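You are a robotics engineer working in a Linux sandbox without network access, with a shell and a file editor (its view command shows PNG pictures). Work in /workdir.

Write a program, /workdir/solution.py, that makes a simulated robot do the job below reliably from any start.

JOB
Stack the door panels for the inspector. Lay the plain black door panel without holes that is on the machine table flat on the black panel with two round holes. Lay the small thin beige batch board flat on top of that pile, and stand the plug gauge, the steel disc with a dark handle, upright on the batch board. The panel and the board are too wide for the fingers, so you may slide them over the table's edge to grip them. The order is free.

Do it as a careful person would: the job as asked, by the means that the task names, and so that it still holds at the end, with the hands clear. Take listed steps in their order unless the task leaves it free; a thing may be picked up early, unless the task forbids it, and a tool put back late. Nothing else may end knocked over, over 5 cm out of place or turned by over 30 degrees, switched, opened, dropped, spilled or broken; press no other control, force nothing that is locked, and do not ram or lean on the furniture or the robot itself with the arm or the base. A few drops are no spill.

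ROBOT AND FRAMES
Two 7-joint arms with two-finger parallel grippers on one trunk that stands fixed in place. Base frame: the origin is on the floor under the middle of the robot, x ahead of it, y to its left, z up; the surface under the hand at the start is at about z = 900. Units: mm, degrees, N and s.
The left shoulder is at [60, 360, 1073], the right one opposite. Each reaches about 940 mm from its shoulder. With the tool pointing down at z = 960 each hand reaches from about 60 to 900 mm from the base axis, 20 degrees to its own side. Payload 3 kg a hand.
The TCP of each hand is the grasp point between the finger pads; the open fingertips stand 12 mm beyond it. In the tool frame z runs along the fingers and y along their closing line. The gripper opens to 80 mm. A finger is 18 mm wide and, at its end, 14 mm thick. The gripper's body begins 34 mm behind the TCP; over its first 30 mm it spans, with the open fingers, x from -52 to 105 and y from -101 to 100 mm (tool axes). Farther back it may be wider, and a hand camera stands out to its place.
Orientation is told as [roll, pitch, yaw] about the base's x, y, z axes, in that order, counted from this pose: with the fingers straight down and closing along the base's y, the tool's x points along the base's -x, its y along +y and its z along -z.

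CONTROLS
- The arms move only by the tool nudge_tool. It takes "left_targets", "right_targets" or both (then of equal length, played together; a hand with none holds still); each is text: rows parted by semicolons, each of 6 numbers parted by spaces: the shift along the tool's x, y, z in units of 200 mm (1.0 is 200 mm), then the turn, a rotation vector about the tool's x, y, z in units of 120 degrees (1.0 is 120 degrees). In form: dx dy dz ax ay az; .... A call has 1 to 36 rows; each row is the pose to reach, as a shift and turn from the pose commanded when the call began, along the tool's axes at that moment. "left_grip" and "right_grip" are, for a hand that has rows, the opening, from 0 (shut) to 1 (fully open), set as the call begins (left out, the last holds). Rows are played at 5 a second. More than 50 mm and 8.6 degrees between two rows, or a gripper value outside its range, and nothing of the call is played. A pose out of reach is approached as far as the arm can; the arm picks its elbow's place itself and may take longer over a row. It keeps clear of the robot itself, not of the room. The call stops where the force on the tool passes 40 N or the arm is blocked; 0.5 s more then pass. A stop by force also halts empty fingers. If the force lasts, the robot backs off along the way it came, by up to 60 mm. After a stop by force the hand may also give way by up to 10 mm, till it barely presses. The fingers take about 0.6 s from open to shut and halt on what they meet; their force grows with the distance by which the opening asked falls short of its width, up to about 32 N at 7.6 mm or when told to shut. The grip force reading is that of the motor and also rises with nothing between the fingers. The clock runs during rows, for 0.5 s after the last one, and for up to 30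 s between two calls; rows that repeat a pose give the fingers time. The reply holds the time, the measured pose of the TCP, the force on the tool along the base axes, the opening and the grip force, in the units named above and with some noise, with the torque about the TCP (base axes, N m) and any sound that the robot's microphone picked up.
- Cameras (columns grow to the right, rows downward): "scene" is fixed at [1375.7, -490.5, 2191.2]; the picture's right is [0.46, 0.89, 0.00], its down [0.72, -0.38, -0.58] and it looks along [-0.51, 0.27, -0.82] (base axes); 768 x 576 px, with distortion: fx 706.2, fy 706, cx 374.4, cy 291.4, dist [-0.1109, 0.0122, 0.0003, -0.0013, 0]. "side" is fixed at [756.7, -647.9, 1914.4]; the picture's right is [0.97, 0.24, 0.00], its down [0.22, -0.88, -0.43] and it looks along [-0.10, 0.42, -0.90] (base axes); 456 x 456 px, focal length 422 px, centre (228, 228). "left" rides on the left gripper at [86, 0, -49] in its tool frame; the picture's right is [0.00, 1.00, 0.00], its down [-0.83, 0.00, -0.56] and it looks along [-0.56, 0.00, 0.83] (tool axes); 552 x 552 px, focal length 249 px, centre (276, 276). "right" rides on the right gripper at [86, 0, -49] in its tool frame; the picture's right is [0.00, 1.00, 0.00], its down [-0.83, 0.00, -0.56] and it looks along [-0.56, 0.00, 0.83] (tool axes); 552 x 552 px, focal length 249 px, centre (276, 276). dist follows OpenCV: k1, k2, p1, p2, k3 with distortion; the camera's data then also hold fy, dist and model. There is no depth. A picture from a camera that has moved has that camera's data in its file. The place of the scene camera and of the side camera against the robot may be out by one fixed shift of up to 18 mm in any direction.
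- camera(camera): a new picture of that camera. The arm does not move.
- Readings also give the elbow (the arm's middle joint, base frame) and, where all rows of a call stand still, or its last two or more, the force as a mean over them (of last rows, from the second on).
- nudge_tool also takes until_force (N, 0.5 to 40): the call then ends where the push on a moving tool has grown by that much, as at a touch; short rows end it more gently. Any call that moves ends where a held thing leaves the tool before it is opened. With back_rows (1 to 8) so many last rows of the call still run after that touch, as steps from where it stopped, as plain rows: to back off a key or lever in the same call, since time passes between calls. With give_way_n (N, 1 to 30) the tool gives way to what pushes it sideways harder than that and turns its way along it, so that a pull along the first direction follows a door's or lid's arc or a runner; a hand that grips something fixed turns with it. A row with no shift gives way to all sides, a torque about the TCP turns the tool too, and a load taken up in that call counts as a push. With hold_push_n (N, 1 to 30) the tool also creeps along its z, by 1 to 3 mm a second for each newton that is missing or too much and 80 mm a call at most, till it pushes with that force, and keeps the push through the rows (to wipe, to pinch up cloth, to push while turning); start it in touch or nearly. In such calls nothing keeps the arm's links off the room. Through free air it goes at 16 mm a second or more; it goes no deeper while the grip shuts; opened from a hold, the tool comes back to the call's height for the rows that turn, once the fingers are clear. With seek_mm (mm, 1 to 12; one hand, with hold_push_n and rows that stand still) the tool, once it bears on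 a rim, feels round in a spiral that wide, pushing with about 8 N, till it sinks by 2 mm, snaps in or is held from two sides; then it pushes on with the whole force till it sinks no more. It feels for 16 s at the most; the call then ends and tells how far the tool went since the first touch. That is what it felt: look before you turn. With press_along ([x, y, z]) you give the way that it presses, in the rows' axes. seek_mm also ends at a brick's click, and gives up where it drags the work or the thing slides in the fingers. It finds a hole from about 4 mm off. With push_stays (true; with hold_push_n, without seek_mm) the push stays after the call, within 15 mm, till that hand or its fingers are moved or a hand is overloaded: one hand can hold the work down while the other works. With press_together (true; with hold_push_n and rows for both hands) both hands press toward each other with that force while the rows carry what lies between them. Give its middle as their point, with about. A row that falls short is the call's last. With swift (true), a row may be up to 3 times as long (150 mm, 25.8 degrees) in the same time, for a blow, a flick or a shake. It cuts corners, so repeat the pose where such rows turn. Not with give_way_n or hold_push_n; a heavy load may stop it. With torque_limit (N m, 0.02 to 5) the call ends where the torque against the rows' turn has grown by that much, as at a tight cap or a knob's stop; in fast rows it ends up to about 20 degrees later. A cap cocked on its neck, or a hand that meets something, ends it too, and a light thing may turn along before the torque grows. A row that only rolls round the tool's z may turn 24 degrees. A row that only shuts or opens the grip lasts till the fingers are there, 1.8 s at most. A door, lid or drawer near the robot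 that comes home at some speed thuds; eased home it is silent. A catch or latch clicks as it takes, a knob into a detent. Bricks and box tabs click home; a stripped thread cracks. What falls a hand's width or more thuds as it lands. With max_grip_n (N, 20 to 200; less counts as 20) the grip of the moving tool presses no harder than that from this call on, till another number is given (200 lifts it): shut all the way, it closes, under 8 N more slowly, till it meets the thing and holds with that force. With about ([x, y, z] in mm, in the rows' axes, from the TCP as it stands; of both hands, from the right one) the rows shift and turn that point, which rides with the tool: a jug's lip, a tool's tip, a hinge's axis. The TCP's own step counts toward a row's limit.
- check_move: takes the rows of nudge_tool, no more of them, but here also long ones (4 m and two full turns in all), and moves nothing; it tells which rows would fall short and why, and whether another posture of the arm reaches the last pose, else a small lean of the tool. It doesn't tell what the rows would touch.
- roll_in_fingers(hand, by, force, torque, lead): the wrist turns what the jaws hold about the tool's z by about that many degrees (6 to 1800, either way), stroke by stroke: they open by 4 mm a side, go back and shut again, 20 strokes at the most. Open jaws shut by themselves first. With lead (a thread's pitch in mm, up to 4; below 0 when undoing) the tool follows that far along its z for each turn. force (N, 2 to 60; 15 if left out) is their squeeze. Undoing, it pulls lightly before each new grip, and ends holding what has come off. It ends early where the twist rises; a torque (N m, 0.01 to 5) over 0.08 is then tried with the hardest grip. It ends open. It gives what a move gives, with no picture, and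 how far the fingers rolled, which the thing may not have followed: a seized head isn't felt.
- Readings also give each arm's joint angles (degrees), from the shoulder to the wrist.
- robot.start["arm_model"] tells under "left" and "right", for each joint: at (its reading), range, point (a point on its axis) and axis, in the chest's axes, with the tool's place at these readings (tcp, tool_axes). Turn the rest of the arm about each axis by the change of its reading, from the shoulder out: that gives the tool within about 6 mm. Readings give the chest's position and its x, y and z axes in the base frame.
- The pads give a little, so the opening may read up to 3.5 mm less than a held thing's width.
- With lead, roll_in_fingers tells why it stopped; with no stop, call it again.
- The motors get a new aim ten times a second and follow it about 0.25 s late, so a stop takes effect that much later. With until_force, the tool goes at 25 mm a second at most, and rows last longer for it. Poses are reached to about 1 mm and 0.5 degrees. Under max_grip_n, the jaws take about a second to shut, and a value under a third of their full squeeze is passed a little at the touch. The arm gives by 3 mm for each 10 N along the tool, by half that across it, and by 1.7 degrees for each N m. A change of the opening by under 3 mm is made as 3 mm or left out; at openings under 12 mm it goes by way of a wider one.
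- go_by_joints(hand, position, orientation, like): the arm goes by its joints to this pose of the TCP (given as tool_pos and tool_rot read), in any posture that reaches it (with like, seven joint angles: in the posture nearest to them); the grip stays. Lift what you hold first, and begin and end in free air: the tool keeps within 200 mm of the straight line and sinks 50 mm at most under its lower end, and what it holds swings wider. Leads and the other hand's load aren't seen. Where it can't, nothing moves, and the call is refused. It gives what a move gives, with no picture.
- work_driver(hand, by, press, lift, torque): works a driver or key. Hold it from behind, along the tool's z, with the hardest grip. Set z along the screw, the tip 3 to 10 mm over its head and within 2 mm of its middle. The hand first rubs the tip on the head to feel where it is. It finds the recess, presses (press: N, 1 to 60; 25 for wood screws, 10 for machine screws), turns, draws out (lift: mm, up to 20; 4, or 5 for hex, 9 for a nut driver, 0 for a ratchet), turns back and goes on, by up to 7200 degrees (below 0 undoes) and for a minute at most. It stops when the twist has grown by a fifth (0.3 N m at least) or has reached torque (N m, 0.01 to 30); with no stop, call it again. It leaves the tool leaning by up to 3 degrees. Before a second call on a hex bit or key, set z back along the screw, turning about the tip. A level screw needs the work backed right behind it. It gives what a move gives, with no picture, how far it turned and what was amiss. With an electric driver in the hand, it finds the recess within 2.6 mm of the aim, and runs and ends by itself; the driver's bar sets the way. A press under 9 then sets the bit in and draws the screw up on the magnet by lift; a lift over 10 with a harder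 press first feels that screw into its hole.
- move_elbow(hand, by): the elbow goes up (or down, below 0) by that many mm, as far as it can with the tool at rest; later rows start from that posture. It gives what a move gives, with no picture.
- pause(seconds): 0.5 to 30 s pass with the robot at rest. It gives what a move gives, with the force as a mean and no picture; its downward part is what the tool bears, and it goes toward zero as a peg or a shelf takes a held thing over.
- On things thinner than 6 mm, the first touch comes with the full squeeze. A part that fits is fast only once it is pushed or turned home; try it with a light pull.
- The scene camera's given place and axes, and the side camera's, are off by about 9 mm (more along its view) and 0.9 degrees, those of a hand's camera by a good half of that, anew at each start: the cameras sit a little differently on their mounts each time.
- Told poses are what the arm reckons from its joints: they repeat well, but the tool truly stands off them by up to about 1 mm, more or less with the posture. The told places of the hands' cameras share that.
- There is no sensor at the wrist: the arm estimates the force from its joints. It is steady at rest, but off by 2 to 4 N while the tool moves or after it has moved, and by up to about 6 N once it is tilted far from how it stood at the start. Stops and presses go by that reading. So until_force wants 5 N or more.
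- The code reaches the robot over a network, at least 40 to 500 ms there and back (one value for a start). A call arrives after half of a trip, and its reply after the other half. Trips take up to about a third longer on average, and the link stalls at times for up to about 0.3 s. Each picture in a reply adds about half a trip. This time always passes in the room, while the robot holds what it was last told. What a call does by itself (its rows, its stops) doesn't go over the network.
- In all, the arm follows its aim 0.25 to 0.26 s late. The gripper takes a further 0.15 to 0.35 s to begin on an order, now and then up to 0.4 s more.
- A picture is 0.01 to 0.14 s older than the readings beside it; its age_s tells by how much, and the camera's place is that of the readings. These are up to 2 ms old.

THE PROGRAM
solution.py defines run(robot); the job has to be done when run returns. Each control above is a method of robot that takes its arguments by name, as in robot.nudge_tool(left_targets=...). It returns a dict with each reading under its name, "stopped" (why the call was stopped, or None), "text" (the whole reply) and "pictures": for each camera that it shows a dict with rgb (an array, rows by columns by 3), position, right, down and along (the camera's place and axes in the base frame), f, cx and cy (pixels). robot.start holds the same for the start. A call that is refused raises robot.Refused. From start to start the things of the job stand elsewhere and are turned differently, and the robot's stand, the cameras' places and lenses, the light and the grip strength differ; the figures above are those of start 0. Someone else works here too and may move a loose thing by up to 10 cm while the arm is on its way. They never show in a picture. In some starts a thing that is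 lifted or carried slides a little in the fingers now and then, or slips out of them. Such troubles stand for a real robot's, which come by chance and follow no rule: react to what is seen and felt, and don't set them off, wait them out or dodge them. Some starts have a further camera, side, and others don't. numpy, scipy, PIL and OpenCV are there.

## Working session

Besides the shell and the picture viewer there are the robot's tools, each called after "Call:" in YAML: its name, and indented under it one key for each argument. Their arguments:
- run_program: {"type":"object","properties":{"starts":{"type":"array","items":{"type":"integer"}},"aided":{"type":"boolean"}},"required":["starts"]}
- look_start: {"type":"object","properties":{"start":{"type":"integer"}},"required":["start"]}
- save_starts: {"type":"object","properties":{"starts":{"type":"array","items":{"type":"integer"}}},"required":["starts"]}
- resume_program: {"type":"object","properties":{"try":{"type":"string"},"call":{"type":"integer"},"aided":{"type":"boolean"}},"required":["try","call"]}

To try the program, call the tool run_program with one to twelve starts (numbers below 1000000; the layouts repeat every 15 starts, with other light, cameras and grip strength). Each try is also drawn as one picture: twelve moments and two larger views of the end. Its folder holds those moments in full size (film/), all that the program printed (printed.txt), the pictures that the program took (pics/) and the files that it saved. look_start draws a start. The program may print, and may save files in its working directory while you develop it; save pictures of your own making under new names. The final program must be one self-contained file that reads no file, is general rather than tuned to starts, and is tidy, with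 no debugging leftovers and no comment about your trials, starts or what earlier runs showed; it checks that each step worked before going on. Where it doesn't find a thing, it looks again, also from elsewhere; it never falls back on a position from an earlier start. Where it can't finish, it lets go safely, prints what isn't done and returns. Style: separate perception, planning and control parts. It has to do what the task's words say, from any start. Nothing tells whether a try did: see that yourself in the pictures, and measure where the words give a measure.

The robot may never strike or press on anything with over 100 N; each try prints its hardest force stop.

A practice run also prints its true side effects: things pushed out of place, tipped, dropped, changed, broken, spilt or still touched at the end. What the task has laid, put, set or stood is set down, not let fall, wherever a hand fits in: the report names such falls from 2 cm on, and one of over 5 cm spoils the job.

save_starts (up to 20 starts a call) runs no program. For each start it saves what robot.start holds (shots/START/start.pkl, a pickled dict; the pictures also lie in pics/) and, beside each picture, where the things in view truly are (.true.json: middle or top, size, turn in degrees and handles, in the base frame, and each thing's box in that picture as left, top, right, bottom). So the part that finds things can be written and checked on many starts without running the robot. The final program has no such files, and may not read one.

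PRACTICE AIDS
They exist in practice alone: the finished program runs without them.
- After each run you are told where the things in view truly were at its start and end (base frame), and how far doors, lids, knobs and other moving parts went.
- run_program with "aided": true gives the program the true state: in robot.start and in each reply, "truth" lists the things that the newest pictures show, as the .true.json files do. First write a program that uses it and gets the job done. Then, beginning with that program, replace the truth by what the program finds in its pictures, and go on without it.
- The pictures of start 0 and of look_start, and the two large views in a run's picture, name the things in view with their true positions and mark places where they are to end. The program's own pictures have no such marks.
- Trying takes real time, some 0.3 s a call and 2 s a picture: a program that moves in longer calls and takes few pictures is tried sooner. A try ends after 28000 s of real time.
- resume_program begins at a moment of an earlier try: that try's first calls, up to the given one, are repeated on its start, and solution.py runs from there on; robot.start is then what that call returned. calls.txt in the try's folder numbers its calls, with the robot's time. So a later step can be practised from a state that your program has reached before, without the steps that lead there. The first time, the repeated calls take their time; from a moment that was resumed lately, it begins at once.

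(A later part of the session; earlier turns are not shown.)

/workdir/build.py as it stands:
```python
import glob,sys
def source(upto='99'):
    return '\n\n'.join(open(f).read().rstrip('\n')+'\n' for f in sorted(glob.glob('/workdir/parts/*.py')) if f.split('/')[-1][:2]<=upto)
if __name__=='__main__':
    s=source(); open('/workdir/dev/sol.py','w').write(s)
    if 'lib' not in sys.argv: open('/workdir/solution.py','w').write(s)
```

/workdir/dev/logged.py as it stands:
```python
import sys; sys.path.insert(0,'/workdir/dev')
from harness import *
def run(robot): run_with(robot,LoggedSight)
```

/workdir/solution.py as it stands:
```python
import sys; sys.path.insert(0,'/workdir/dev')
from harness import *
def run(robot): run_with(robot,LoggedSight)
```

```bash
cd /workdir && cat parts/00_head.py parts/10_geometry.py parts/30_workplace.py
```

```text
"""Stack two door panels, a batch board and a plug gauge on a boring machine's table."""

import copy
import itertools
import math
from contextlib import contextmanager
from dataclasses import dataclass, field, replace
from functools import cached_property, partial

import cv2
import numpy as np
from scipy import linalg, ndimage, optimize, spatial
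from scipy.sparse import csgraph, csr_matrix
from scipy.spatial.transform import Rotation
# ======================================================================================
# Geometry
# ======================================================================================

AHEAD, LEFT, UP = np.eye(3)
TOOL_DOWN = np.diag([-1.0, 1.0, -1.0])


def unit(v):
    v = np.asarray(v, float)
    return v / np.linalg.norm(v, axis=-1, keepdims=True)


def wrap(angle, period=360.0):
    """The angle brought into -period/2 .. period/2."""
    return (angle + period / 2) % period - period / 2


def heading_vector(heading):
    return np.array([math.cos(math.radians(heading)), math.sin(math.radians(heading)), 0.0])


def heading_of(v):
    return math.degrees(math.atan2(v[1], v[0]))


def dot(a, b):
    return (a * b).sum(-1)


def leading(flags):
    """How many of the flags are true before the first that is not."""
    return len(flags) if np.all(flags) else int(np.argmin(flags))


def cross_matrix(v):
    return np.array([[0, -v[2], v[1]], [v[2], 0, -v[0]], [-v[1], v[0], 0]])


def turn_about(axis, degrees):
    """The rotation about a unit axis by one angle, or one for each of many."""
    cross, angle = cross_matrix(axis), np.radians(degrees)[..., None, None]
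    return np.eye(3) + np.sin(angle) * cross + (1 - np.cos(angle)) * (cross @ cross)


def frame(position=(0, 0, 0), axes=None):
    """A pose as a 4 x 4 matrix."""
    pose = np.eye(4)
    pose[:3, 3] = position
    if axes is not None:
        pose[:3, :3] = axes
    return pose


def frames(positions, axes):
    poses = np.tile(np.eye(4), (len(positions), 1, 1))
    poses[:, :3, 3], poses[:, :3, :3] = positions, axes
    return poses


def flat_frame(x, y, z, yaw):
    return frame((x, y, z), turn_about(UP, yaw))


def place_of(pose):
    """The x, y and yaw of a pose."""
    return np.array([*pose[:2, 3], heading_of(pose[:3, 1]) - 90])


def place_frames(places, height=0.0):
    return frames(places * (1, 1, 0) + height * UP, turn_about(UP, places[:, 2]))


def rest_of(pose):
    """The height and tilt of a pose."""
    return inverse(place_frames(place_of(pose)[None])[0]) @ pose


def moved_to(pose, place):
    """The pose with the same height and tilt at another place."""
    return place_frames(place[None])[0] @ rest_of(pose)


def is_upright(pose):
    return pose[2, 2] > 0.7


def inverse(pose):
    return frame(-pose[:3, :3].T @ pose[:3, 3], pose[:3, :3].T)


def apply(pose, points):
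    return np.asarray(points, float) @ pose[:3, :3].T + pose[:3, 3]


def shifted(pose, by):
    """The pose moved by a vector of the base frame."""
    return frame(pose[:3, 3] + by, pose[:3, :3])


def backed_off(pose, distance):
    """The tool pose drawn back along the fingers."""
    return shifted(pose, -distance * pose[:3, 2])


def pose_gap(a, b):
    """Distance in mm and angle in degrees between two poses."""
    cosine = (np.trace(a[:3, :3].T @ b[:3, :3]) - 1) / 2
    return np.linalg.norm(a[:3, 3] - b[:3, 3]), math.degrees(math.acos(min(1.0, max(-1.0, cosine))))


def nearest_pose(poses, pose):
    """The number of the one among the poses that is most like this one."""
    return int(np.argmin([sum(pose_gap(pose, other)) for other in poses]))


def interpolate(start, poses, step=40.0, turn=7.0):
    """Straight ways from start through the poses, cut into short steps (start left out)."""
    steps = []
    for end in poses:
        distance, angle = pose_gap(start, end)
        count = max(1, math.ceil(max(distance / step, angle / turn) - 1e-6))
        shares = np.arange(1, count + 1)[:, None] / count
        twist = Rotation.from_matrix(start[:3, :3].T @ end[:3, :3]).as_rotvec()
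        steps.append(frames(start[:3, 3] + shares * (end[:3, 3] - start[:3, 3]),
                            start[:3, :3] @ Rotation.from_rotvec(shares * twist).as_matrix()))
        start = end
    return np.concatenate(steps)


def subdivide(corners, steps):
    """Straight ways through rows of numbers, cut so that no number changes by more than its step."""
    corners = np.asarray(corners, float)
    parts = [corners[:1]]
    for start, end in itertools.pairwise(corners):
        count = max(1, math.ceil(np.max(np.abs(end - start) / steps)))
        parts.append(np.linspace(start, end, count + 1)[1:])
    return np.concatenate(parts)


def tool_axes(heading, pitch, roll):
    """Axes of a tool that points along a heading, pitched below the level.

    With roll 0 the fingers close level and the hand camera is on the underside; with roll
    90 or -90 one finger is above the other.
    """
    ahead = heading_vector(heading)
    z = ahead * math.cos(math.radians(pitch)) - UP * math.sin(math.radians(pitch))
    y = turn_about(z, roll) @ heading_vector(heading + 90)
    return np.column_stack([cross_matrix(y) @ z, y, z])


@dataclass(frozen=True)
class Block:
    """A box given by the pose of its middle and its size."""
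    pose: np.ndarray
    size: tuple

    @staticmethod
    def spanning(pose, x, y, z):
        """The box that spans these ranges along the axes of a pose."""
        low, high = np.array([x, y, z], float).T
        return Block(pose @ frame((low + high) / 2), tuple(high - low))

    @property
    def middle(self):
        return self.pose[:3, 3]

    @property
    def yaw(self):
        return heading_of(self.pose[:3, 0])

    @property
    def top(self):
        return self.middle[2] + self.size[2] / 2

    def grown(self, by):
        return Block(self.pose, tuple(np.add(self.size, 2 * by)))

    def outline(self, grow=0.0):
        """The corners of the top face, counter-clockwise."""
        x, y, z = np.array(self.size) / 2 + [grow, grow, 0]
        return apply(self.pose, [(x, y, z), (-x, y, z), (-x, -y, z), (x, -y, z)])

    def covers(self, point, margin=0.0):
        """Whether a point lies over or under the box, at least margin inside its outline."""
        local = apply(inverse(self.pose), point)
        return np.all(np.abs(local[..., :2]) <= np.array(self.size[:2]) / 2 - margin, axis=-1)

    def gap_to(self, other):
        """A lower bound of the level distance between two flat boxes (below 0: they overlap)."""
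        gaps = []
        for a, b in ((self, other), (other, self)):
            corners = apply(inverse(a.pose), b.outline())[:, :2]
            half = np.array(a.size[:2]) / 2
            gaps += [*(corners.min(0) - half), *(-half - corners.max(0))]
        return max(gaps)
# ======================================================================================
# Model of the workplace and the things
# ======================================================================================

PANEL_SIZE = (360.0, 225.0, 18.0)
PANEL_RECESS = 2.4          # the field inside a panel's frame lies this much lower
PANEL_FIELD = (260.0, 125.0, PANEL_RECESS)
FRAME_WIDTH = (PANEL_SIZE[1] - PANEL_FIELD[1]) / 2
BOARD_SIZE = (140.0, 90.0, 6.0)
GAUGE_SIZE = (35.0, 35.0, 77.0)
SIZES = {"bored": PANEL_SIZE, "plain": PANEL_SIZE, "board": BOARD_SIZE, "gauge": GAUGE_SIZE}   # from the bottom up
SUPPORTS = {upper: lower for lower, upper in itertools.pairwise(SIZES)}
TABLE_HEIGHT = 900.0

# The machine frame has its origin on the table's front edge, in front of the nearer boring
# head; x points into the table, y along the edge and z up from the table top.
# Parts: ranges of x, y and z, and a radius by which the part is rounded out.
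MACHINE_PARTS = {
    "table": ((-4, 1100), (-2100, 655), (-900, 0), 1),
    "cupboard handles": ((-45, 0), (-1000, 0), (-900, -260), 10),
    "fence": ((343, 373), (-113, 252), (0, 22), 6),
    "offcuts": ((150, 400), (297, 640), (0, 22), 4),
    "hinge tray": ((258, 560), (-1290, -1083), (0, 70), 10),
    "near bit": ((144, 144), (0, 0), (207, 260), 30),
    "far bit": ((144, 144), (244, 244), (207, 260), 30),
    "near head": ((144, 144), (0, 0), (252, 1000), 57),
    "far head": ((144, 144), (244, 244), (252, 1000), 57),
    "depth stops": ((80, 150), (-25, 270), (385, 1000), 12),
    "head carriers": ((180, 340), (-95, 340), (430, 1000), 15),
    "carrier arms": ((340, 1100), (-70, 315), (310, 1000), 15),
    "control box": ((560, 700), (-885, -355), (131, 340), 6),
    "buttons": ((547, 560), (-585, -394), (167, 300), 7),
    "switches": ((534, 560), (-870, -612), (163, 300), 10),
    "stop button": ((515, 560), (-860, -797), (160, 222), 10),
    "air valve": ((515, 700), (-1220, -890), (130, 300), 12),
    "gantry": ((650, 1100), (-2100, 655), (0, 330), 10),
    "trolley": ((-1000, -130), (425, 1500), (-900, -172), 20),
    "trolley load": ((-620, -235), (745, 1500), (-180, 400), 20),
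}


@dataclass(frozen=True)
class Layout:
    """Where the machine and the four things of the job are; None for what is not known."""
    machine: np.ndarray = None
    bored: Block = None
    plain: Block = None
    board: Block = None
    gauge: Block = None
    doubt: float = 0.0          # by how much all of this may be off

    def without(self, *names):
        return replace(self, **dict.fromkeys(names))

    def things(self):
        return {name: getattr(self, name) for name in SIZES if getattr(self, name) is not None}

    def below(self, name):
        """The things that come before this one in the pile, wherever they are."""
        return list(self.without(*list(SIZES)[list(SIZES).index(name):]).things().values())

    def above(self, name):
        return list(self.without(*list(SIZES)[:list(SIZES).index(name) + 1]).things().values())

    def is_covered(self, name):
        """Whether a thing of the same size lies on this one."""
        thing = getattr(self, name)
        return thing is not None and any(upper.size == thing.size and thing.covers(upper.middle, -40)
                                         and upper.top > thing.top + 5 for upper in self.above(name))

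    @property
    def table_height(self):
        return self.machine[2, 3]

    @property
    def inward(self):
        """The heading that leads from the table's edge straight into the table."""
        return heading_of(self.machine[:3, 0])

    def depth_of(self, points):
        """How far points lie inside the table's front edge."""
        return apply(inverse(self.machine), points)[..., 0]

    def part(self, name):
        return Block.spanning(self.machine, *MACHINE_PARTS[name][:3])

    def floor_under(self, name, points):
        """The height at which a thing would find support at these points."""
        heights = np.full(len(points), self.table_height)
        for thing in self.below(name):
            in_field = (thing.size == PANEL_SIZE) & Block(thing.pose, PANEL_FIELD).covers(points)
            tops = thing.top - PANEL_RECESS * in_field - (points - thing.middle)[:, :2] @ thing.pose[:2, 2]
            heights = np.where(thing.covers(points * (1, 1, 0) + thing.top * UP, 4), np.maximum(heights, tops), heights)
        return heights

    def resting_pose(self, name, place, lying=False):
        """The pose in which a thing comes to rest at a place (x, y and yaw)."""
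        size, level = np.array(SIZES[name]), flat_frame(*place[:2], 0, place[2])
        if name == "gauge":
            floor = self.floor_under(name, level[None, :3, 3])[0]
            return level @ (frame((0, 0, floor + 14), turn_about(LEFT, 96)) if lying else frame((0, 0, floor + size[2] / 2)))
        grid = np.array(list(itertools.product(*np.linspace(-size / 2, size / 2, 21).T[:2], [0])))
        slope_x, slope_y, height = optimize.linprog(UP, -(grid + UP), -self.floor_under(name, apply(level, grid)),
                                                    bounds=(None, None)).x
        axes = turn_about(LEFT, -math.degrees(math.atan(slope_x))) @ turn_about(AHEAD, math.degrees(math.atan(slope_y)))
        return level @ frame((0, 0, height + size[2] / 2), axes)
```

```bash
cd /workdir && cat parts/45_belief.py parts/46_sight.py parts/56_looks.py
```

```text
# ======================================================================================
# Perception: putting the sightings together
# ======================================================================================

class Belief:
    """The errors of the cameras' mounts and the places of machine and things that fit all sightings best.

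    Each time that a thing has been moved, its new place is a new unknown.
    """

    FIXED_MOUNT = (10, 10, 13, 0.7, 0.7, 0.7)       # spreads, in mm and degrees
    HAND_MOUNT = (3.5, 3.5, 4.5, 0.35, 0.35, 0.35)
    NEW_PLACE = (60, 60, 20)
    SIGHTING = (1.0, 1.0, 0.25)                     # of the error that the edges of one sighting share

    def __init__(self):
        self.guess, self.spreads = np.zeros(0), np.zeros(0)
        self.mean, self.covariance = np.zeros(0), np.zeros((0, 0))
        self.parts = {}                 # camera or thing: which of the unknowns are now its own
        self.sightings = {}             # key: the unknowns of the place, the sighting

    def __getitem__(self, name):
        return self.mean[self.parts[name]]

    def begin(self, name, guess, spreads=NEW_PLACE):
        self.parts[name] = len(self.guess) + np.arange(len(guess))
        self.guess, self.spreads = np.append(self.guess, guess), np.append(self.spreads, spreads)
        self.mean = np.append(self.mean, guess)
        self.covariance = linalg.block_diag(self.covariance, np.diag(np.square(spreads)))

    def mount(self, camera):
        if camera not in self.parts:
            self.begin(camera, np.zeros(6), self.HAND_MOUNT if camera in HANDS else self.FIXED_MOUNT)
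        return self[camera]

    def spread(self, name):
        return np.sqrt(np.diag(self.covariance)[self.parts[name]])

    def sightings_of(self, name):
        return [sighting for part, sighting in self.sightings.values() if part is self.parts[name]]

    def _equations(self, parts_and_sightings):
        """How sightings depend on the unknowns and by how much they are off, in standard deviations."""
        slopes, offs = np.zeros((len(parts_and_sightings), 3, len(self.mean))), []
        for slope, (part, sighting) in zip(slopes, parts_and_sightings):
            scale = np.linalg.inv(np.linalg.cholesky(sighting.covariance + np.diag(np.square(self.SIGHTING))))
            slope[:, part], slope[:, self.parts[sighting.camera]] = scale, scale @ sighting.sensitivity
            off = sighting.place - self.mean[part] - sighting.sensitivity @ (self[sighting.camera] - sighting.error)
            offs.append(scale @ (off[0], off[1], wrap(off[2])))
        return slopes.reshape(-1, len(self.mean)), np.concatenate(offs)

    def surprise(self, name, sightings):
        """By how many standard deviations sightings show a thing away from its place."""
        slopes, offs = self._equations([(self.parts[name], sighting) for sighting in sightings])
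        staying = slopes @ self.covariance @ slopes.T + np.eye(len(offs))
        freedom = 100 * slopes[:, self.parts[name]]
        return math.sqrt(abs(offs @ (np.linalg.solve(staying, offs) - np.linalg.solve(staying + freedom @ freedom.T, offs))))

    def add(self, name, sightings):
        """Takes sightings in; those that do not agree with the rest count for little."""
        if not sightings:
            return
        part = self.parts[name]
        for sighting in sightings:
            key = len(self.sightings) if sighting.camera in HANDS else (sighting.camera, part[0])
            if key not in self.sightings or sighting.evidence > 0.8 * self.sightings[key][1].evidence:
                self.sightings[key] = part, sighting
        slopes, offs = self._equations(list(self.sightings.values()))
        weights, start = np.ones(len(offs)), self.mean
        for _ in range(6):
            self.covariance = np.linalg.inv((slopes.T * weights) @ slopes + np.diag(self.spreads ** -2.0))
            change = self.covariance @ (slopes.T @ (weights * offs) + (self.guess - start) / self.spreads ** 2)
            left = (offs - slopes @ change).reshape(-1, 3)
            weights = np.repeat(1 / (1 + dot(left, left) / 9), 3)
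        self.mean = start + change
# ======================================================================================
# Perception: keeping track of the machine and the things
# ======================================================================================

DEBUG = 0  # DEV
HIDING_PARTS = ("near bit", "far bit", "near head", "far head", "head carriers", "carrier arms", "control box", "gantry")
WORK_AREA = ((-10, 630), (-1300, 600))          # in the machine frame: where a thing is searched for


def hand_hiders(model, posture, tool, opening):
    """The boxes and the balls that hide what lies behind an arm and its hand."""
    fingers = [Block.spanning(tool, (-20, 13), sorted((side * (opening / 2 - 3), side * 105)), (-60, 15))
               for side in (1, -1)]
    return fingers, np.concatenate([robot_balls(model, posture), moved_balls(tool, HAND_BALLS)]) + (0, 0, 0, 10)


def machine_places():
    """All the ways that the machine may stand before the robot."""
    yaws, distances, shifts = np.meshgrid(np.arange(-90, 91, 2.5), np.arange(225, 700, 25), np.arange(-400, 1100, 25))
    origins = turn_about(UP, yaws.ravel())[:, :2, :2] @ np.column_stack([distances.ravel(), shifts.ravel()])[..., None]
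    return np.column_stack([origins[..., 0], yaws.ravel()])


@dataclass(frozen=True)
class Guess:
    """A pose in which something may be, and what each picture shows there."""
    pose: np.ndarray
    sightings: list

    @property
    def evidence(self):
        return sum(max(sighting.evidence, sighting.evidence / 4) for sighting in self.sightings)

    @property
    def good(self):
        return sorted((sighting for sighting in self.sightings if sighting.is_good), key=lambda one: -one.evidence)

    @property
    def whole(self):
        return [sighting for sighting in self.good if sighting.is_whole]


class Finder:
    """Finds the machine or one of the things in the pictures of one glance."""

    def __init__(self, name, layout, views, depths):
        """depths tell for each view what robot and machine hide."""
        self.name, self.layout, self.views = name, layout, views
        upper = [thing.grown(3) for thing in (layout.things().values() if name == "machine" else layout.above(name))]
        self.depths = [np.where(np.isfinite(view.box_depths(upper)), 0, depth) for view, depth in zip(views, depths)]

    def matchers(self, pose):
        shape = SHAPES[self.name] if is_upright(pose) else LYING_GAUGE
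        return [Matcher(view, shape, rest_of(pose), depths) for view, depths in zip(self.views, self.depths)]

    def check(self, pose, reach=50.0):
        """What the pictures show at a pose, or clearly enough within reach of it."""
        sightings = []
        for matcher in self.matchers(pose):
            close = matcher.near(place_of(pose), 10.0)
            wide = matcher.near(place_of(pose), reach) if close.quality < 0.95 and close.extent and reach > 10 else close
            sightings.append(wide if wide.is_whole and wide.evidence > 1.1 * close.evidence + 5 else close)
        return Guess(pose, sightings)

    def machine_guess(self):
        matchers, places = self.matchers(frame(TABLE_HEIGHT * UP)), machine_places()
        evidence = sum(matcher.evidence(places, 20.0, every=3) for matcher in matchers)
        return max((Guess(place_frames(place[None], TABLE_HEIGHT)[0], [matcher.near(place, 50.0) for matcher in matchers])
                    for place in distinct(places, evidence, (70, 70, 6), 16)), key=lambda guess: guess.evidence)

    def thing_guesses(self, numbers, around, radius, raised, lying=False):
        """The most likely poses within a radius, by the views with these numbers; if raised, on other things too."""
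        stride = (LYING_GAUGE if lying else SHAPES[self.name]).stride
        grid = np.array(np.meshgrid(*(np.arange(*span, stride) for span in WORK_AREA), [0])).reshape(3, -1).T
        middles = apply(self.layout.machine, grid)
        middles = middles[np.linalg.norm((middles - around)[:, :2], axis=1) < radius]
        middles = middles[Obstacles.of(Layout(self.layout.machine), ("table",)).distance(middles + 5 * UP) > 0]
        floors = np.round((self.layout.floor_under(self.name, middles) - TABLE_HEIGHT) / 6) * 6
        on_table = Layout(self.layout.machine).resting_pose(self.name, np.zeros(3), lying)
        found = []
        for floor in np.unique(floors if raised else 0):
            rest = shifted(on_table, floor * UP)
            for matcher in np.array(self.matchers(rest))[numbers]:
                found += [(matcher.sighting(place), rest)
                          for place in matcher.likely_places(middles[floors == floor])]
        found = sorted((pair for pair in found if pair[0].quality > 0.6 and pair[0].share > 0.4),
                       key=lambda pair: -pair[0].evidence)
        return [self.check(moved_to(rest, sighting.place)) for sighting, rest in found[:4]]

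    def other_rests(self, guess):
        """The guess tried on the bare table, and as the things under it would carry it."""
        place = guess.good[0].place if guess.good else place_of(guess.pose)
        poses = [guess.pose]
        for layout in (self.layout, Layout(self.layout.machine)):
            pose = layout.resting_pose(self.name, place, not is_upright(guess.pose))
            if all(np.any(np.greater(pose_gap(rest_of(pose), rest_of(other)), (3.0, 1.5))) for other in poses):
                poses.append(pose)
        return [self.check(pose) for pose in poses[1:]]


class Sight:
    """Keeps the layout up to date from the pictures that it is given."""

    NEAR = 550.0                # a hand's camera this near shows a thing well
    FARTHEST_MOVE = 140.0       # of a thing that the robot has not touched

    def __init__(self):
        self.belief = Belief()
        self.rests = {}         # height and tilt of all that has a place
        self.held, self.handled = None, set()
        self.has_machine = False

    @property
    def layout(self):
        poses = {name: moved_to(rest, self.belief[name]) for name, rest in self.rests.items()}
        doubt = max(0.0, 4 * self.belief.spread("machine")[:2].max() - 12) if "machine" in poses else 0.0
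        return Layout(poses.get("machine"), doubt=doubt,
                      **{name: Block(poses[name], size) for name, size in SIZES.items() if name in poses})

    def is_sure(self, name):
        """Whether a thing has been seen from close by since it was last moved, or cannot be seen any better."""
        if name not in self.rests or self.layout.is_covered(name):
            return name in self.rests
        close = sum(self._is_close(sighting) and sighting.is_whole for sighting in self.belief.sightings_of(name))
        return close >= (1 if is_upright(self.rests[name]) else 2) and self.belief.spread(name)[:2].max() < 5

    def _is_close(self, sighting):
        return sighting.camera in HANDS and sighting.distance < self.NEAR

    def is_seen(self, name):
        """Whether a thing has been seen at all since it was last moved."""
        return name in self.rests and bool(self.belief.sightings_of(name))

    def expect(self, name, pose):
        """Takes note that a thing has been moved to about that pose; None if it is in a hand."""
        self.held = name if pose is None else None
        self.handled.add(name)
        self.rests.pop(name, None)
        if pose is not None:
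            self._begin(name, pose)

    def _begin(self, name, pose):
        self.belief.begin(name, place_of(pose))
        self.rests[name] = rest_of(pose)

    def study(self, pictures, blocks, balls):
        """Takes in the pictures of one glance; the boxes and balls are those of the robot and its load.

        The things come before the machine: where several cameras show them, they tell how these sit.
        """
        views = [View(camera, picture, self.belief.mount(camera)) for camera, picture in pictures.items()
                 if picture["position"][2] > TABLE_HEIGHT + 50]
        robot = [np.minimum(view.box_depths(blocks), view.ball_depths(balls)) for view in views]
        if "machine" not in self.rests:
            self._begin("machine", self._finder("machine", views, robot).machine_guess().pose)
        parts = [self.layout.part(name).grown(0.85 * MACHINE_PARTS[name][3]) for name in HIDING_PARTS]
        depths = [np.minimum(depth, view.box_depths(parts)) for view, depth in zip(views, robot)]
        for name in sorted(SIZES, key=self.layout.is_covered):
            if name != self.held:
                follow = self._follow_covered if self.layout.is_covered(name) else self._follow
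                follow(self._finder(name, views, depths))
        self._follow_machine(self._finder("machine", views, robot))

    def _finder(self, name, views, depths):
        for view in views:
            view.error = self.belief.mount(view.camera)
        return Finder(name, self.layout, views, depths)

    def _follow_machine(self, finder):
        """Searches for the machine until two glances have shown it in the same place."""
        guess = finder.check(self.layout.machine, 10.0 + self.layout.doubt) if self.is_seen("machine") else None
        if not self.has_machine:
            best = finder.machine_guess()
            self.has_machine = guess is not None and best.evidence < 1.1 * max(guess.evidence, 0.0) + 50
            if not self.has_machine:
                print("   machine", np.round(place_of(best.pose)), round(best.evidence), guess and round(guess.evidence))  # DEV
                guess = best
                self._begin("machine", best.pose)
        # a fixed camera shows so much of the machine that some of it is always hidden or off
        self.belief.add("machine", [one for one in guess.sightings
                                    if one.extent > 40 and one.quality > (0.72 if one.camera in HANDS else 0.45)])

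    def _follow_covered(self, finder):
        """Little shows of a covered thing, so it keeps its place unless another fits far better."""
        pose = getattr(finder.layout, finder.name).pose
        poses = [moved_to(pose, matcher.near(place_of(pose), self.FARTHEST_MOVE).place) for matcher in finder.matchers(pose)]
        others = [finder.check(other, 10.0) for other in poses if np.any(np.greater(pose_gap(pose, other), (20, 8)))]
        best = max(others, key=lambda guess: guess.evidence, default=None)
        print("   covered", best and round(best.evidence), round(finder.check(pose, 10.0).evidence)) if DEBUG else 0  # DEV
        if best and best.good and best.evidence > 1.3 * max(0.0, finder.check(pose, 10.0).evidence) + 60:
            self._begin(finder.name, best.pose)
            self.belief.add(finder.name, best.good)

    def _follow(self, finder):
        name, thing, sure = finder.name, getattr(finder.layout, finder.name), self.is_sure(finder.name)
        known = thing and finder.check(thing.pose)
        best = self._search(finder, known, sure)
        if best and best.good:
            if DEBUG and sure and (best is not known or self.belief.surprise(name, best.whole or best.good) > 4.5):  # DEV
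                print("   moved", name, best is known, [(one.camera, np.round(one.place - self.belief[name], 1).tolist(), round(float(one.quality), 2), round(float(one.share), 2), round(self.belief.surprise(name, [one]), 1)) for one in best.good])  # DEV
            if best is not known or sure and self.belief.surprise(name, best.whole or best.good) > 4.5:
                self._begin(name, moved_to(best.pose, (best.whole or best.good)[0].place))
            self.belief.add(name, best.good)
        elif sure and self._is_missed(name, known):
            self._begin(name, thing.pose)

    def _search(self, finder, known, sure):
        """The best guess at a thing: the known one, unless it is in doubt and another is clearly better."""
        name, best = finder.name, known

        def consider(guesses):
            least = 1.05 * max(0.0, best.evidence) + 12 if best else 0.0
            return max((guess for guess in guesses if guess.whole and guess.evidence > least),
                       key=lambda guess: guess.evidence, default=best)

        if sure:
            numbers = [number for number, one in enumerate(known.sightings) if one.share > 0.4 and not one.is_good]
        else:
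            numbers = list(range(len(finder.views)))
        around, radius = (known.pose[:3, 3], self.FARTHEST_MOVE) if sure else (0.0, np.inf)
        for lying in (False, True)[:1 + (name == "gauge" and (sure or name in self.handled))]:
            numbers = [number for number in numbers if not lying or finder.views[number].camera in HANDS]
            if numbers and not (best and any(map(self._is_close, best.whole))):
                best = consider(finder.thing_guesses(numbers, around, radius, name in self.handled, lying))
        return consider(finder.other_rests(best)) if best and not (sure and best is known) else best

    def _is_missed(self, name, guess):
        """Whether a camera that ought to show a thing at its place clearly does not."""
        witnesses = {sighting.camera for sighting in self.belief.sightings_of(name)} - set(HANDS)
        return any(one.share > 0.4 and one.quality < 0.3 and (self._is_close(one) or one.camera in witnesses)
                   for one in guess.sightings)
# ======================================================================================
# Planning: where to look from
# ======================================================================================

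SIGHT_LINE = np.array([-0.293, 0.0, 0.956])     # in the tool frame: the middle of what the fingers leave free
PATCHES = [((depth, depth + 320), (along, along + 380), (0, 20))        # of the table, in the machine frame
           for depth in (0, 280) for along in range(-1300, 300, 380)]


class Search:
    """The looks that have been spent on a thing since it was last known, and where to look next."""

    def __init__(self):
        self.targets, self.eyes = [], []
        self.patches = list(PATCHES)

    @property
    def is_exhausted(self):
        return not self.patches

    def has_dwelt_on(self, thing):
        return sum(np.linalg.norm(target.middle - thing.middle) < 60 for target in self.targets) >= 3

    def next_target(self, layout, name):
        """The thing where it is thought to be; when that has not helped, the patches of the table from near to far."""
        thing = getattr(layout, name)
        if thing is not None and not self.has_dwelt_on(thing):
            self.targets.append(thing)
            return thing
        near = np.array([450, 0, TABLE_HEIGHT]) if thing is None else thing.middle
        self.patches.sort(key=lambda patch: np.linalg.norm(Block.spanning(layout.machine, *patch).middle - near))
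        return Block.spanning(layout.machine, *self.patches.pop(0))


def look_fits(space, target, shun):
    """Fits that show a box to the hand's camera, from places well away from the shunned ones."""
    points = np.concatenate([target.outline(), [target.outline().mean(0)]])
    middle, distance, courses = points.mean(0), 190 + max(target.size) / 2.5, []
    for heading, (pitch, roll), farther in itertools.product(
            range(0, 360, 30), ((90, 0), (75, 0), (60, 0), (73, 180), (55, 180), (40, 180), (25, 180)), (0, -70, 70)):
        axes = tool_axes(heading, pitch, roll)
        sight = axes @ SIGHT_LINE
        eye = middle - (distance + farther) * sight
        cost = math.degrees(math.acos(-sight[2])) / 1.5 + abs(farther) / 7
        cost += sum(max(0.0, 0.8 * distance - np.linalg.norm(eye - place)) for place in shun)
        rays = points + np.linspace(0.1, 1, 24)[:, None, None] * (eye - points)
        cost += 150 * (space.room.distance(rays) < 0).any(0).mean()
        courses.append(Course({"look": [frame(eye - axes @ HAND_CAMERA[:3, 3], axes)]}, cost))
    gaps = space.hand_clearance(np.array([course.steps[0] for course in courses]))
    return fit_courses(space, [course for course, gap in zip(courses, gaps) if gap >= AMPLE + 10], most=4)
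```

```bash
cd /workdir && cat parts/70_control.py parts/72_handling.py; cat dev/harness.py
```

```text
# ======================================================================================
# Control: the arms
# ======================================================================================

class Setback(Exception):
    """A step has not worked; the job goes on from a new look at the table."""


class Body:
    """The robot's controls and its latest readings."""

    def __init__(self, robot):
        self.robot, self.readings = robot, dict(robot.start)
        chest = frame(robot.start["chest position"], np.array(robot.start["chest axes"], float).T)
        self.arms = {hand: Arm(self, hand, ArmModel(robot.start["arm_model"][hand], chest)) for hand in HANDS}

    def call(self, control, **arguments):
        try:
            reply = getattr(self.robot, control)(**arguments)
        except self.robot.Refused as refusal:
            raise Setback(f"the robot has refused a call ({refusal})") from refusal
        self.readings.update(reply)
        return reply

    def other(self, hand):
        return self.arms[HANDS[1 - HANDS.index(hand)]]


class Arm:
    """One arm, moved through tool poses of the base frame."""

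    ROWS_PER_CALL = 36
    STRAY = 10.0            # degrees by which a joint may leave a planned way

    def __init__(self, body, hand, model):
        self.body, self.hand, self.model = body, hand, model
        self.aim = self.pose            # the commanded pose
        self.opening = self.width       # the commanded opening
        self.strength = None            # the grip force that it reads when shut on nothing
        self.least_width = None         # while it holds something: under this width the thing is gone

    def _reading(self, name):
        return self.body.readings[f"{self.hand}_{name}"]

    @property
    def pose(self):
        turn = Rotation.from_euler("xyz", self._reading("tool_rot"), degrees=True)
        return frame(self._reading("tool_pos"), turn.as_matrix() @ TOOL_DOWN)

    @property
    def posture(self):
        return np.array(self._reading("joint angles"), float)

    @property
    def width(self):
        return self._reading("width")

    @property
    def grip_force(self):
        return self._reading("gripper_force")

    @property
    def is_holding(self):
        return self.least_width is not None

    def _check_hold(self):
        if self.is_holding and self.width < self.least_width:
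            self.least_width = None
            raise Setback("the held thing has slipped out of the fingers")

    def play(self, poses, **options):
        """Plays poses as rows; tells whether all of them were reached."""
        while len(poses):
            relative = inverse(self.aim) @ poses[:self.ROWS_PER_CALL]
            turns = Rotation.from_matrix(relative[:, :3, :3]).as_rotvec(degrees=True)
            count = max(1, leading(np.linalg.norm(turns, axis=1) < 100))
            rows = np.column_stack([relative[:count, :3, 3] / 200, turns[:count] / 120])
            reply = self.body.call("nudge_tool", **options, **{
                f"{self.hand}_targets": "; ".join(" ".join(f"{number:.5f}" for number in row) for row in rows),
                f"{self.hand}_grip": min(1.0, self.opening / FULL_OPENING)})
            cut_short = bool(reply["stopped"]) or any("out of reach" in key for key in reply)
            self.aim = self.pose if cut_short else poses[count - 1]
            self._check_hold()
            if cut_short:
                return False
            poses = poses[count:]
        return True

    def try_move(self, poses, step=25.0, turn=5.0, **options):
        return self.play(interpolate(self.aim, poses, step, turn), **options)

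    def move(self, poses, step=25.0, turn=5.0, **options):
        if not self.try_move(poses, step, turn, **options):
            raise Setback(f"the {self.hand} hand was held up on its way")

    def persist(self, poses, step, turn, unless=lambda: False):
        """Goes through the poses; where a jolt stops the hand, it goes on gently from there."""
        steps = interpolate(self.aim, poses, step, turn)
        for _ in range(4):
            if self.play(steps) or unless():
                return
            nearest = nearest_pose(steps, self.aim)
            steps = np.concatenate([interpolate(self.aim, steps[nearest:nearest + 1], 1.0, turn), steps[nearest + 1:]])
        raise Setback(f"the {self.hand} hand is held up again and again")

    def set_opening(self, opening, rows=4):
        """Opens or shuts the fingers and gives them time for it."""
        self.opening = opening
        self.play(np.array([self.aim] * rows))

    def try_grip(self):
        self.set_opening(0.0, rows=6)
        self.strength = max(self.grip_force, 5.0)
        self.set_opening(FULL_OPENING)

    def take_hold(self, thickness):
        """Shuts the fingers; tells whether they hold something of about that thickness."""
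        self.set_opening(0.0, rows=7)
        if thickness - 4.5 <= self.width <= thickness + 6:
            self.least_width = self.width / 2
        return self.is_holding

    def let_go(self, *openings):
        self.least_width = None
        for opening in openings:
            self.set_opening(opening, rows=3)

    def travel(self, space, way):
        """Follows a planned way: by rows where the arm keeps to it by itself, else by its joints."""
        pace = 1.0 if space.load is None else 0.6
        way = self._paced(space, way, pace)
        while len(way):
            tools = self.model.tools(way)
            needed = np.minimum(np.minimum.accumulate(space.clearance(way)), min(15, space.clearance(self.posture[None])[0])) - 6
            path, clearance = space.follow(self.posture[None], tools[None, :self.ROWS_PER_CALL])
            free = clearance[0] >= needed[:self.ROWS_PER_CALL]
            count = leading(free & (np.abs(path[0] - way[:self.ROWS_PER_CALL]).max(1) < self.STRAY))
            if count < min(4, len(way)):
                hopped = self._hop_along(space, way, needed, 25 * pace)
                if hopped:
                    way = way[hopped:]
                    continue
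                count = leading(free[:4])
            if not count:
                raise Setback(f"the {self.hand} arm does not follow its way")
            self.move(tools[:count], 45, 7.5)
            way = way[count:]

    def _paced(self, space, way, pace):
        """The way cut into the steps of one row each; they are shorter where it is narrow."""
        way = np.concatenate([[self.posture], way[1:] if len(way) > 1 else way])
        tools = self.model.tools(way)
        gaps = np.array([pose_gap(a, b) for a, b in itertools.pairwise(tools)]) / (38, 6)
        rows = np.maximum(gaps.max(1), np.abs(np.diff(way, axis=0)).max(1) / 6)
        rows /= np.minimum(pace, np.clip(space.clearance(way[1:]) / AMPLE, 0.4, 1))
        marks = np.concatenate([[0], np.cumsum(rows + 1e-6)])
        wanted = np.linspace(0, marks[-1], math.ceil(marks[-1]) + 1)[1:]
        return np.column_stack([np.interp(wanted, marks, joint) for joint in way.T])

    def _hop_along(self, space, way, needed, longest):
        """Goes by the joints as far along the way as a free straight line leads; gives how far."""
        for count in range(max(1, leading(np.abs(way - self.posture).max(1) <= longest)), 0, -1):
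            line = np.linspace(self.posture, way[count - 1], 8)
            level = np.abs(space.levelled(line) - line).max() < 4
            if count == 1 or level and space.clearance(line).min() >= needed[count - 1] + 3:
                return count if self.hop(way[count - 1]) else 0
        return 0

    def hop(self, posture):
        """Goes to a nearby posture by the joints; tells whether the robot agreed to that."""
        tool = self.model.tool(posture)
        turn = Rotation.from_matrix(tool[:3, :3] @ TOOL_DOWN).as_euler("xyz", degrees=True)
        try:
            reply = self.body.call("go_by_joints", hand=self.hand, position=tool[:3, 3].tolist(),
                                   orientation=turn.tolist(), like=posture.tolist())
        except Setback:
            return False
        self.aim = self.pose if reply["stopped"] else tool
        self._check_hold()
        if reply["stopped"]:
            raise Setback(f"the {self.hand} arm was held up on its way")
        return True
# ======================================================================================
# Control: handling the things
# ======================================================================================

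@contextmanager
def retreating(arm, poses):
    """Takes the open hand out of harm's way through these poses if what is done inside fails."""
    try:
        yield
    except Setback:
        if not arm.is_holding:
            arm.set_opening(FULL_OPENING)
            arm.try_move(poses() if callable(poses) else poses, step=10, turn=3)
        raise


def feel_top(arm, touch, sink):
    """Sends the hand so far below the top of a thing; gives how far over the touch pose that top is."""
    arm.move([shifted(touch, 5 * UP)], step=5, until_force=10)
    for depth in (sink, sink + 2, sink + 4):
        arm.persist([shifted(touch, -depth * UP)], 0.8, 1)
        if arm.pose[2, 3] - arm.aim[2, 3] > max(1.2, sink - 2):
            return arm.pose[2, 3] - touch[2, 3]
    raise Setback("the fingers find nothing to press on")


def pinch_frame(arm, touch):
    """Takes a panel's frame between the fingers; gives how far over the touch pose the hand is then."""
    level = feel_top(arm, touch, 2.5) + 1.1
    if level > PANEL_RECESS + 0.3:
        raise Setback("the finger has not come down into the panel's field")
    for opening in (FULL_OPENING, FRAME_WIDTH + 10, FRAME_WIDTH - np.clip(150 / arm.strength, 5, 9)):
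        arm.opening = opening
        arm.persist([shifted(touch, level * UP)] * (1 if opening == FULL_OPENING else 5), 1, 1)
    if abs(arm.width - FRAME_WIDTH) > 2.5:
        raise Setback("the fingers have not got hold of the panel's frame")
    return level


def slide_with(arm, course):
    """Puts the hand on a flat thing, slides it and takes the hand off again; gives how the hand has moved."""
    touch, manner = course.legs["touch"][0], course.manner

    def has_lost_it():
        return manner is PINCH and abs(arm.width - FRAME_WIDTH) > 2.5

    with retreating(arm, lambda: [shifted(arm.pose, HOVER * UP)]):
        level = pinch_frame(arm, touch) if manner is PINCH else feel_top(arm, touch, manner.sink) - manner.sink
        start = arm.aim
        way = interpolate(start, [shifted(pose, level * UP) for pose in course.legs["slide"]], 10, 2.2)
        for part in np.array_split(way, math.ceil(len(way) / 12)):
            arm.persist(part, 11, 2.5, unless=has_lost_it)
            if has_lost_it():
                break
        print("  slid", round(level + manner.sink, 1), np.round(arm.pose[:3, 3] - arm.aim[:3, 3], 1), arm.width, arm._reading("force"))  # DEV
        end = way[nearest_pose(way, arm.aim)]
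        if manner is PINCH:
            arm.opening = FRAME_WIDTH + 14
            arm.persist([arm.aim] * 4, 1, 1)
        arm.persist([shifted(end, (manner.sink + 4) * UP)], 4, 2)
    arm.opening = FULL_OPENING
    arm.move([shifted(end, (HOVER - level) * UP)], step=12)
    return end @ inverse(start)


def pick_up(arm, course, thickness):
    """Reaches in, shuts the fingers on the thing and lifts it."""
    legs = course.legs
    with retreating(arm, legs["ready"]):
        arm.move(legs["reach"], step=5, until_force=12)
        if not arm.take_hold(thickness):
            raise Setback("the fingers have not got hold of the thing")
    print("held", arm.width, arm.grip_force, arm._reading("force"))  # DEV
    with retreating(arm, lambda: [shifted(backed_off(arm.pose, 50), 20 * UP)]):
        lifted = arm.try_move(legs.get("tilt", []) + legs["lift"], step=12, turn=3)
    print("lifted", arm.width, arm.grip_force, arm._reading("force"))  # DEV
    if not lifted:
        undo_pick(arm, course)
        raise Setback("the thing has not come up freely")


def undo_pick(arm, course):
    """Goes back through the course that has picked a thing up, and lets go of it where it lay."""
    legs = course.legs
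    steps = interpolate(legs["reach"][0], legs["reach"] + legs.get("tilt", []) + legs["lift"], 6, 2.5)
    arm.try_move(steps[nearest_pose(steps, arm.aim)::-1], step=7, turn=3)
    arm.let_go(arm.width + 8, FULL_OPENING)
    arm.move(legs["ready"], step=8)


def lay_down(arm, course):
    """Lands a flat thing on its far edge, eases the near edge down and draws the finger out."""
    legs = course.legs
    arm.move(legs["land"][:1], step=6)
    print("landed", arm.width, arm._reading("force"))  # DEV
    arm.move(legs["land"][1:], step=10, turn=2.5)
    print("lowered", arm.width, arm._reading("force"))  # DEV
    arm.let_go(*np.linspace(arm.width, FULL_OPENING, 5)[1:])
    outward = (legs["draw"][0] - legs["ease"][-1])[:3, 3]
    with retreating(arm, lambda: [shifted(arm.pose, 2 * outward + 4 * UP), shifted(arm.pose, 2 * outward + 45 * UP)]):
        arm.move(legs["ease"], step=6, turn=2.5)
        print("eased", arm._reading("force"))  # DEV
        arm.move(legs["draw"], step=3)
    arm.move(legs["leave"], step=12)


def stand_down(arm, course):
    """Lowers the gauge till it stands, opens the fingers and draws back."""
    land = course.legs["land"][0]
    if arm.try_move([shifted(land, 14 * UP)], step=5, until_force=8):
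        arm.try_move([shifted(land, -5 * UP)], step=1.5, until_force=6)
    print("stood", np.round(arm.pose[:3, 3] - land[:3, 3], 1), arm.width, arm._reading("force"))  # DEV
    arm.let_go(arm.width + 8, FULL_OPENING)
    arm.move([shifted(pose, (arm.aim[2, 3] - land[2, 3]) * UP) for pose in course.legs["leave"]], step=10)
"""Development harness: logs calls, and can stand in the truth for perception."""
import sys,os,pickle,time,traceback
os.environ.setdefault('OMP_NUM_THREADS','1')
sys.path.insert(0,'/workdir/dev')
import numpy as np, sol, truth as T
from sol import *
NAMES={v:k for k,v in T.NAMES.items()}
def on_trolley(tap,t,rep):
    if t['name']!='door panel': return False
    if not hasattr(tap,'machine') or callable(tap.machine):
        c=[x['centre'] for x in rep['truth'] if x['name']=='bored door panel'][0]
        tap.number=int(np.argmin([np.linalg.norm(T.layout(k).bored.middle-c) for k in range(15)])); tap.machine=T.layout(tap.number).machine
    return apply(inverse(tap.machine),t['centre'])[1]>650
class Tap:
    """Wraps the robot; keeps every reply (without pixels) and the latest truth."""
    def __init__(s,robot):
        s.r=robot; s.start=robot.start; s.Refused=robot.Refused; s.log=[]; s.true={}; s.fresh=set(); s.active=None; s.n=-1; s.note('start',{},robot.start)
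    def note(s,name,args,rep):
        e={k:v for k,v in rep.items() if k not in('pictures','text')}
        e['pictures']={c:{k:v for k,v in p.items() if k!='rgb'} for c,p in rep.get('pictures',{}).items()}
        s.log.append((name,args,e)); s.n+=1
        e['truth']=[t for t in rep.get('truth',[]) if t['name'] in NAMES and not on_trolley(s,t,rep)]
        for t in e['truth']:
            old=s.true.get(NAMES.get(t['name']))
            if old and NAMES[t['name']]!=s.active and np.linalg.norm(np.subtract(old['centre'],t['centre']))>4: print('   [%d] MOVED %s'%(s.n,NAMES[t['name']]),old['centre'],'->',t['centre'],old['yaw'],t['yaw'],t['tilt'])
            if t['name'] in NAMES: s.true[NAMES[t['name']]]=t; s.fresh.add(NAMES[t['name']])
        if rep.get('stopped') and 'as much as was asked' not in str(rep['stopped']): print('   [%d] %s'%(s.n,rep['stopped'].split('(the readings')[0].replace('the force on the tool passed its limit','force')[:110]))
        for k in rep:
            if 'out of reach' in k or 'sound' in k or 'heard' in k: print('   [%d] %s: %s'%(s.n,k,rep[k]))
    def __getattr__(s,name):
        def f(**a):
            try: rep=getattr(s.r,name)(**a)
            except s.Refused as e:
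                print('   refused',name,str(e)[:150]); s.log.append((name,a,None)); s.n+=1; raise
            s.note(name,a,rep); return rep
        return f
def tblock(t):
    b=T.block(t)
    if t['name']=='plug gauge': return Block(b.pose,GAUGE_SIZE)
    return Block(b.pose,BOARD_SIZE if 'board' in t['name'] else PANEL_SIZE)
class LoggedSight(Sight):
    """The program's own perception; only prints how it compares with the truth, if that is there."""
    def __init__(s,tap): super().__init__(); s.tap=tap; s.last={}
    def expect(s,name,pose):
        s.tap.log.append(('expect',name,pose)); s.tap.active=name; super().expect(name,pose)
    def study(s,pictures,blocks,balls):
        t0=time.time(); super().study(pictures,blocks,balls); L=s.layout; out=[]
        for n in SIZES:
            b=getattr(L,n); t=s.tap.true.get(n)
            if n==s.held:
                if t: out.append('held %s %s tilt %s'%(n,t['centre'],t['tilt']))
                continue
            if b is None: out.append(n+' ?'); continue
            flag='*' if s.is_sure(n) else '+' if s.is_seen(n) else '-'; key=(flag,s.belief.parts[n][0]); e=''
            if t: d=b.middle-t['centre']; y=0 if n=='gauge' else wrap(b.yaw-t['yaw'],180); big=np.abs(d).max()>5 or abs(y)>2; e=' err %.0f,%.0f,%.0f %.1f%s'%(*d,y,' !' if big and flag=='*' else '')
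            if s.last.get(n)!=key or t and big and flag=='*': out.append('%s%s %s%s%s'%(n,flag,np.round([*b.middle,b.yaw]).astype(int).tolist(),'' if b.pose[2,2]>.9995 else ' tilt %.0f'%np.degrees(np.arccos(b.pose[2,2])),e))
            s.last[n]=key
        if out: print('   [%d] see %s:'%(s.tap.n,''.join(c[0].upper() for c in pictures if c in HANDS)),' | '.join(out))
        if s.tap.active and s.is_sure(s.tap.active): s.tap.active=None
def run_with(robot,make_sight,body=lambda job:job.run()):
    import contextlib
    tap=Tap(robot); t=time.time(); err=''
    with open('notes.txt','w',buffering=1) as f, contextlib.redirect_stdout(f):
        try: body(Job(Body(tap),make_sight(tap)))
        except Exception: err=traceback.format_exc(); print(err)
    pickle.dump(tap.log,open('log.pkl','wb'))
    txt=open('notes.txt').read()
    print('END calls %d real %.0f steps %d setbacks %d %s'%(len(tap.log),time.time()-t,txt.count('STEP'),txt.count('Setback:'),err[-200:] or txt.splitlines()[-1]))
```

```bash
cd /workdir && python3 build.py lib && cp dev/logged.py solution.py
```

```text
(no output)
```

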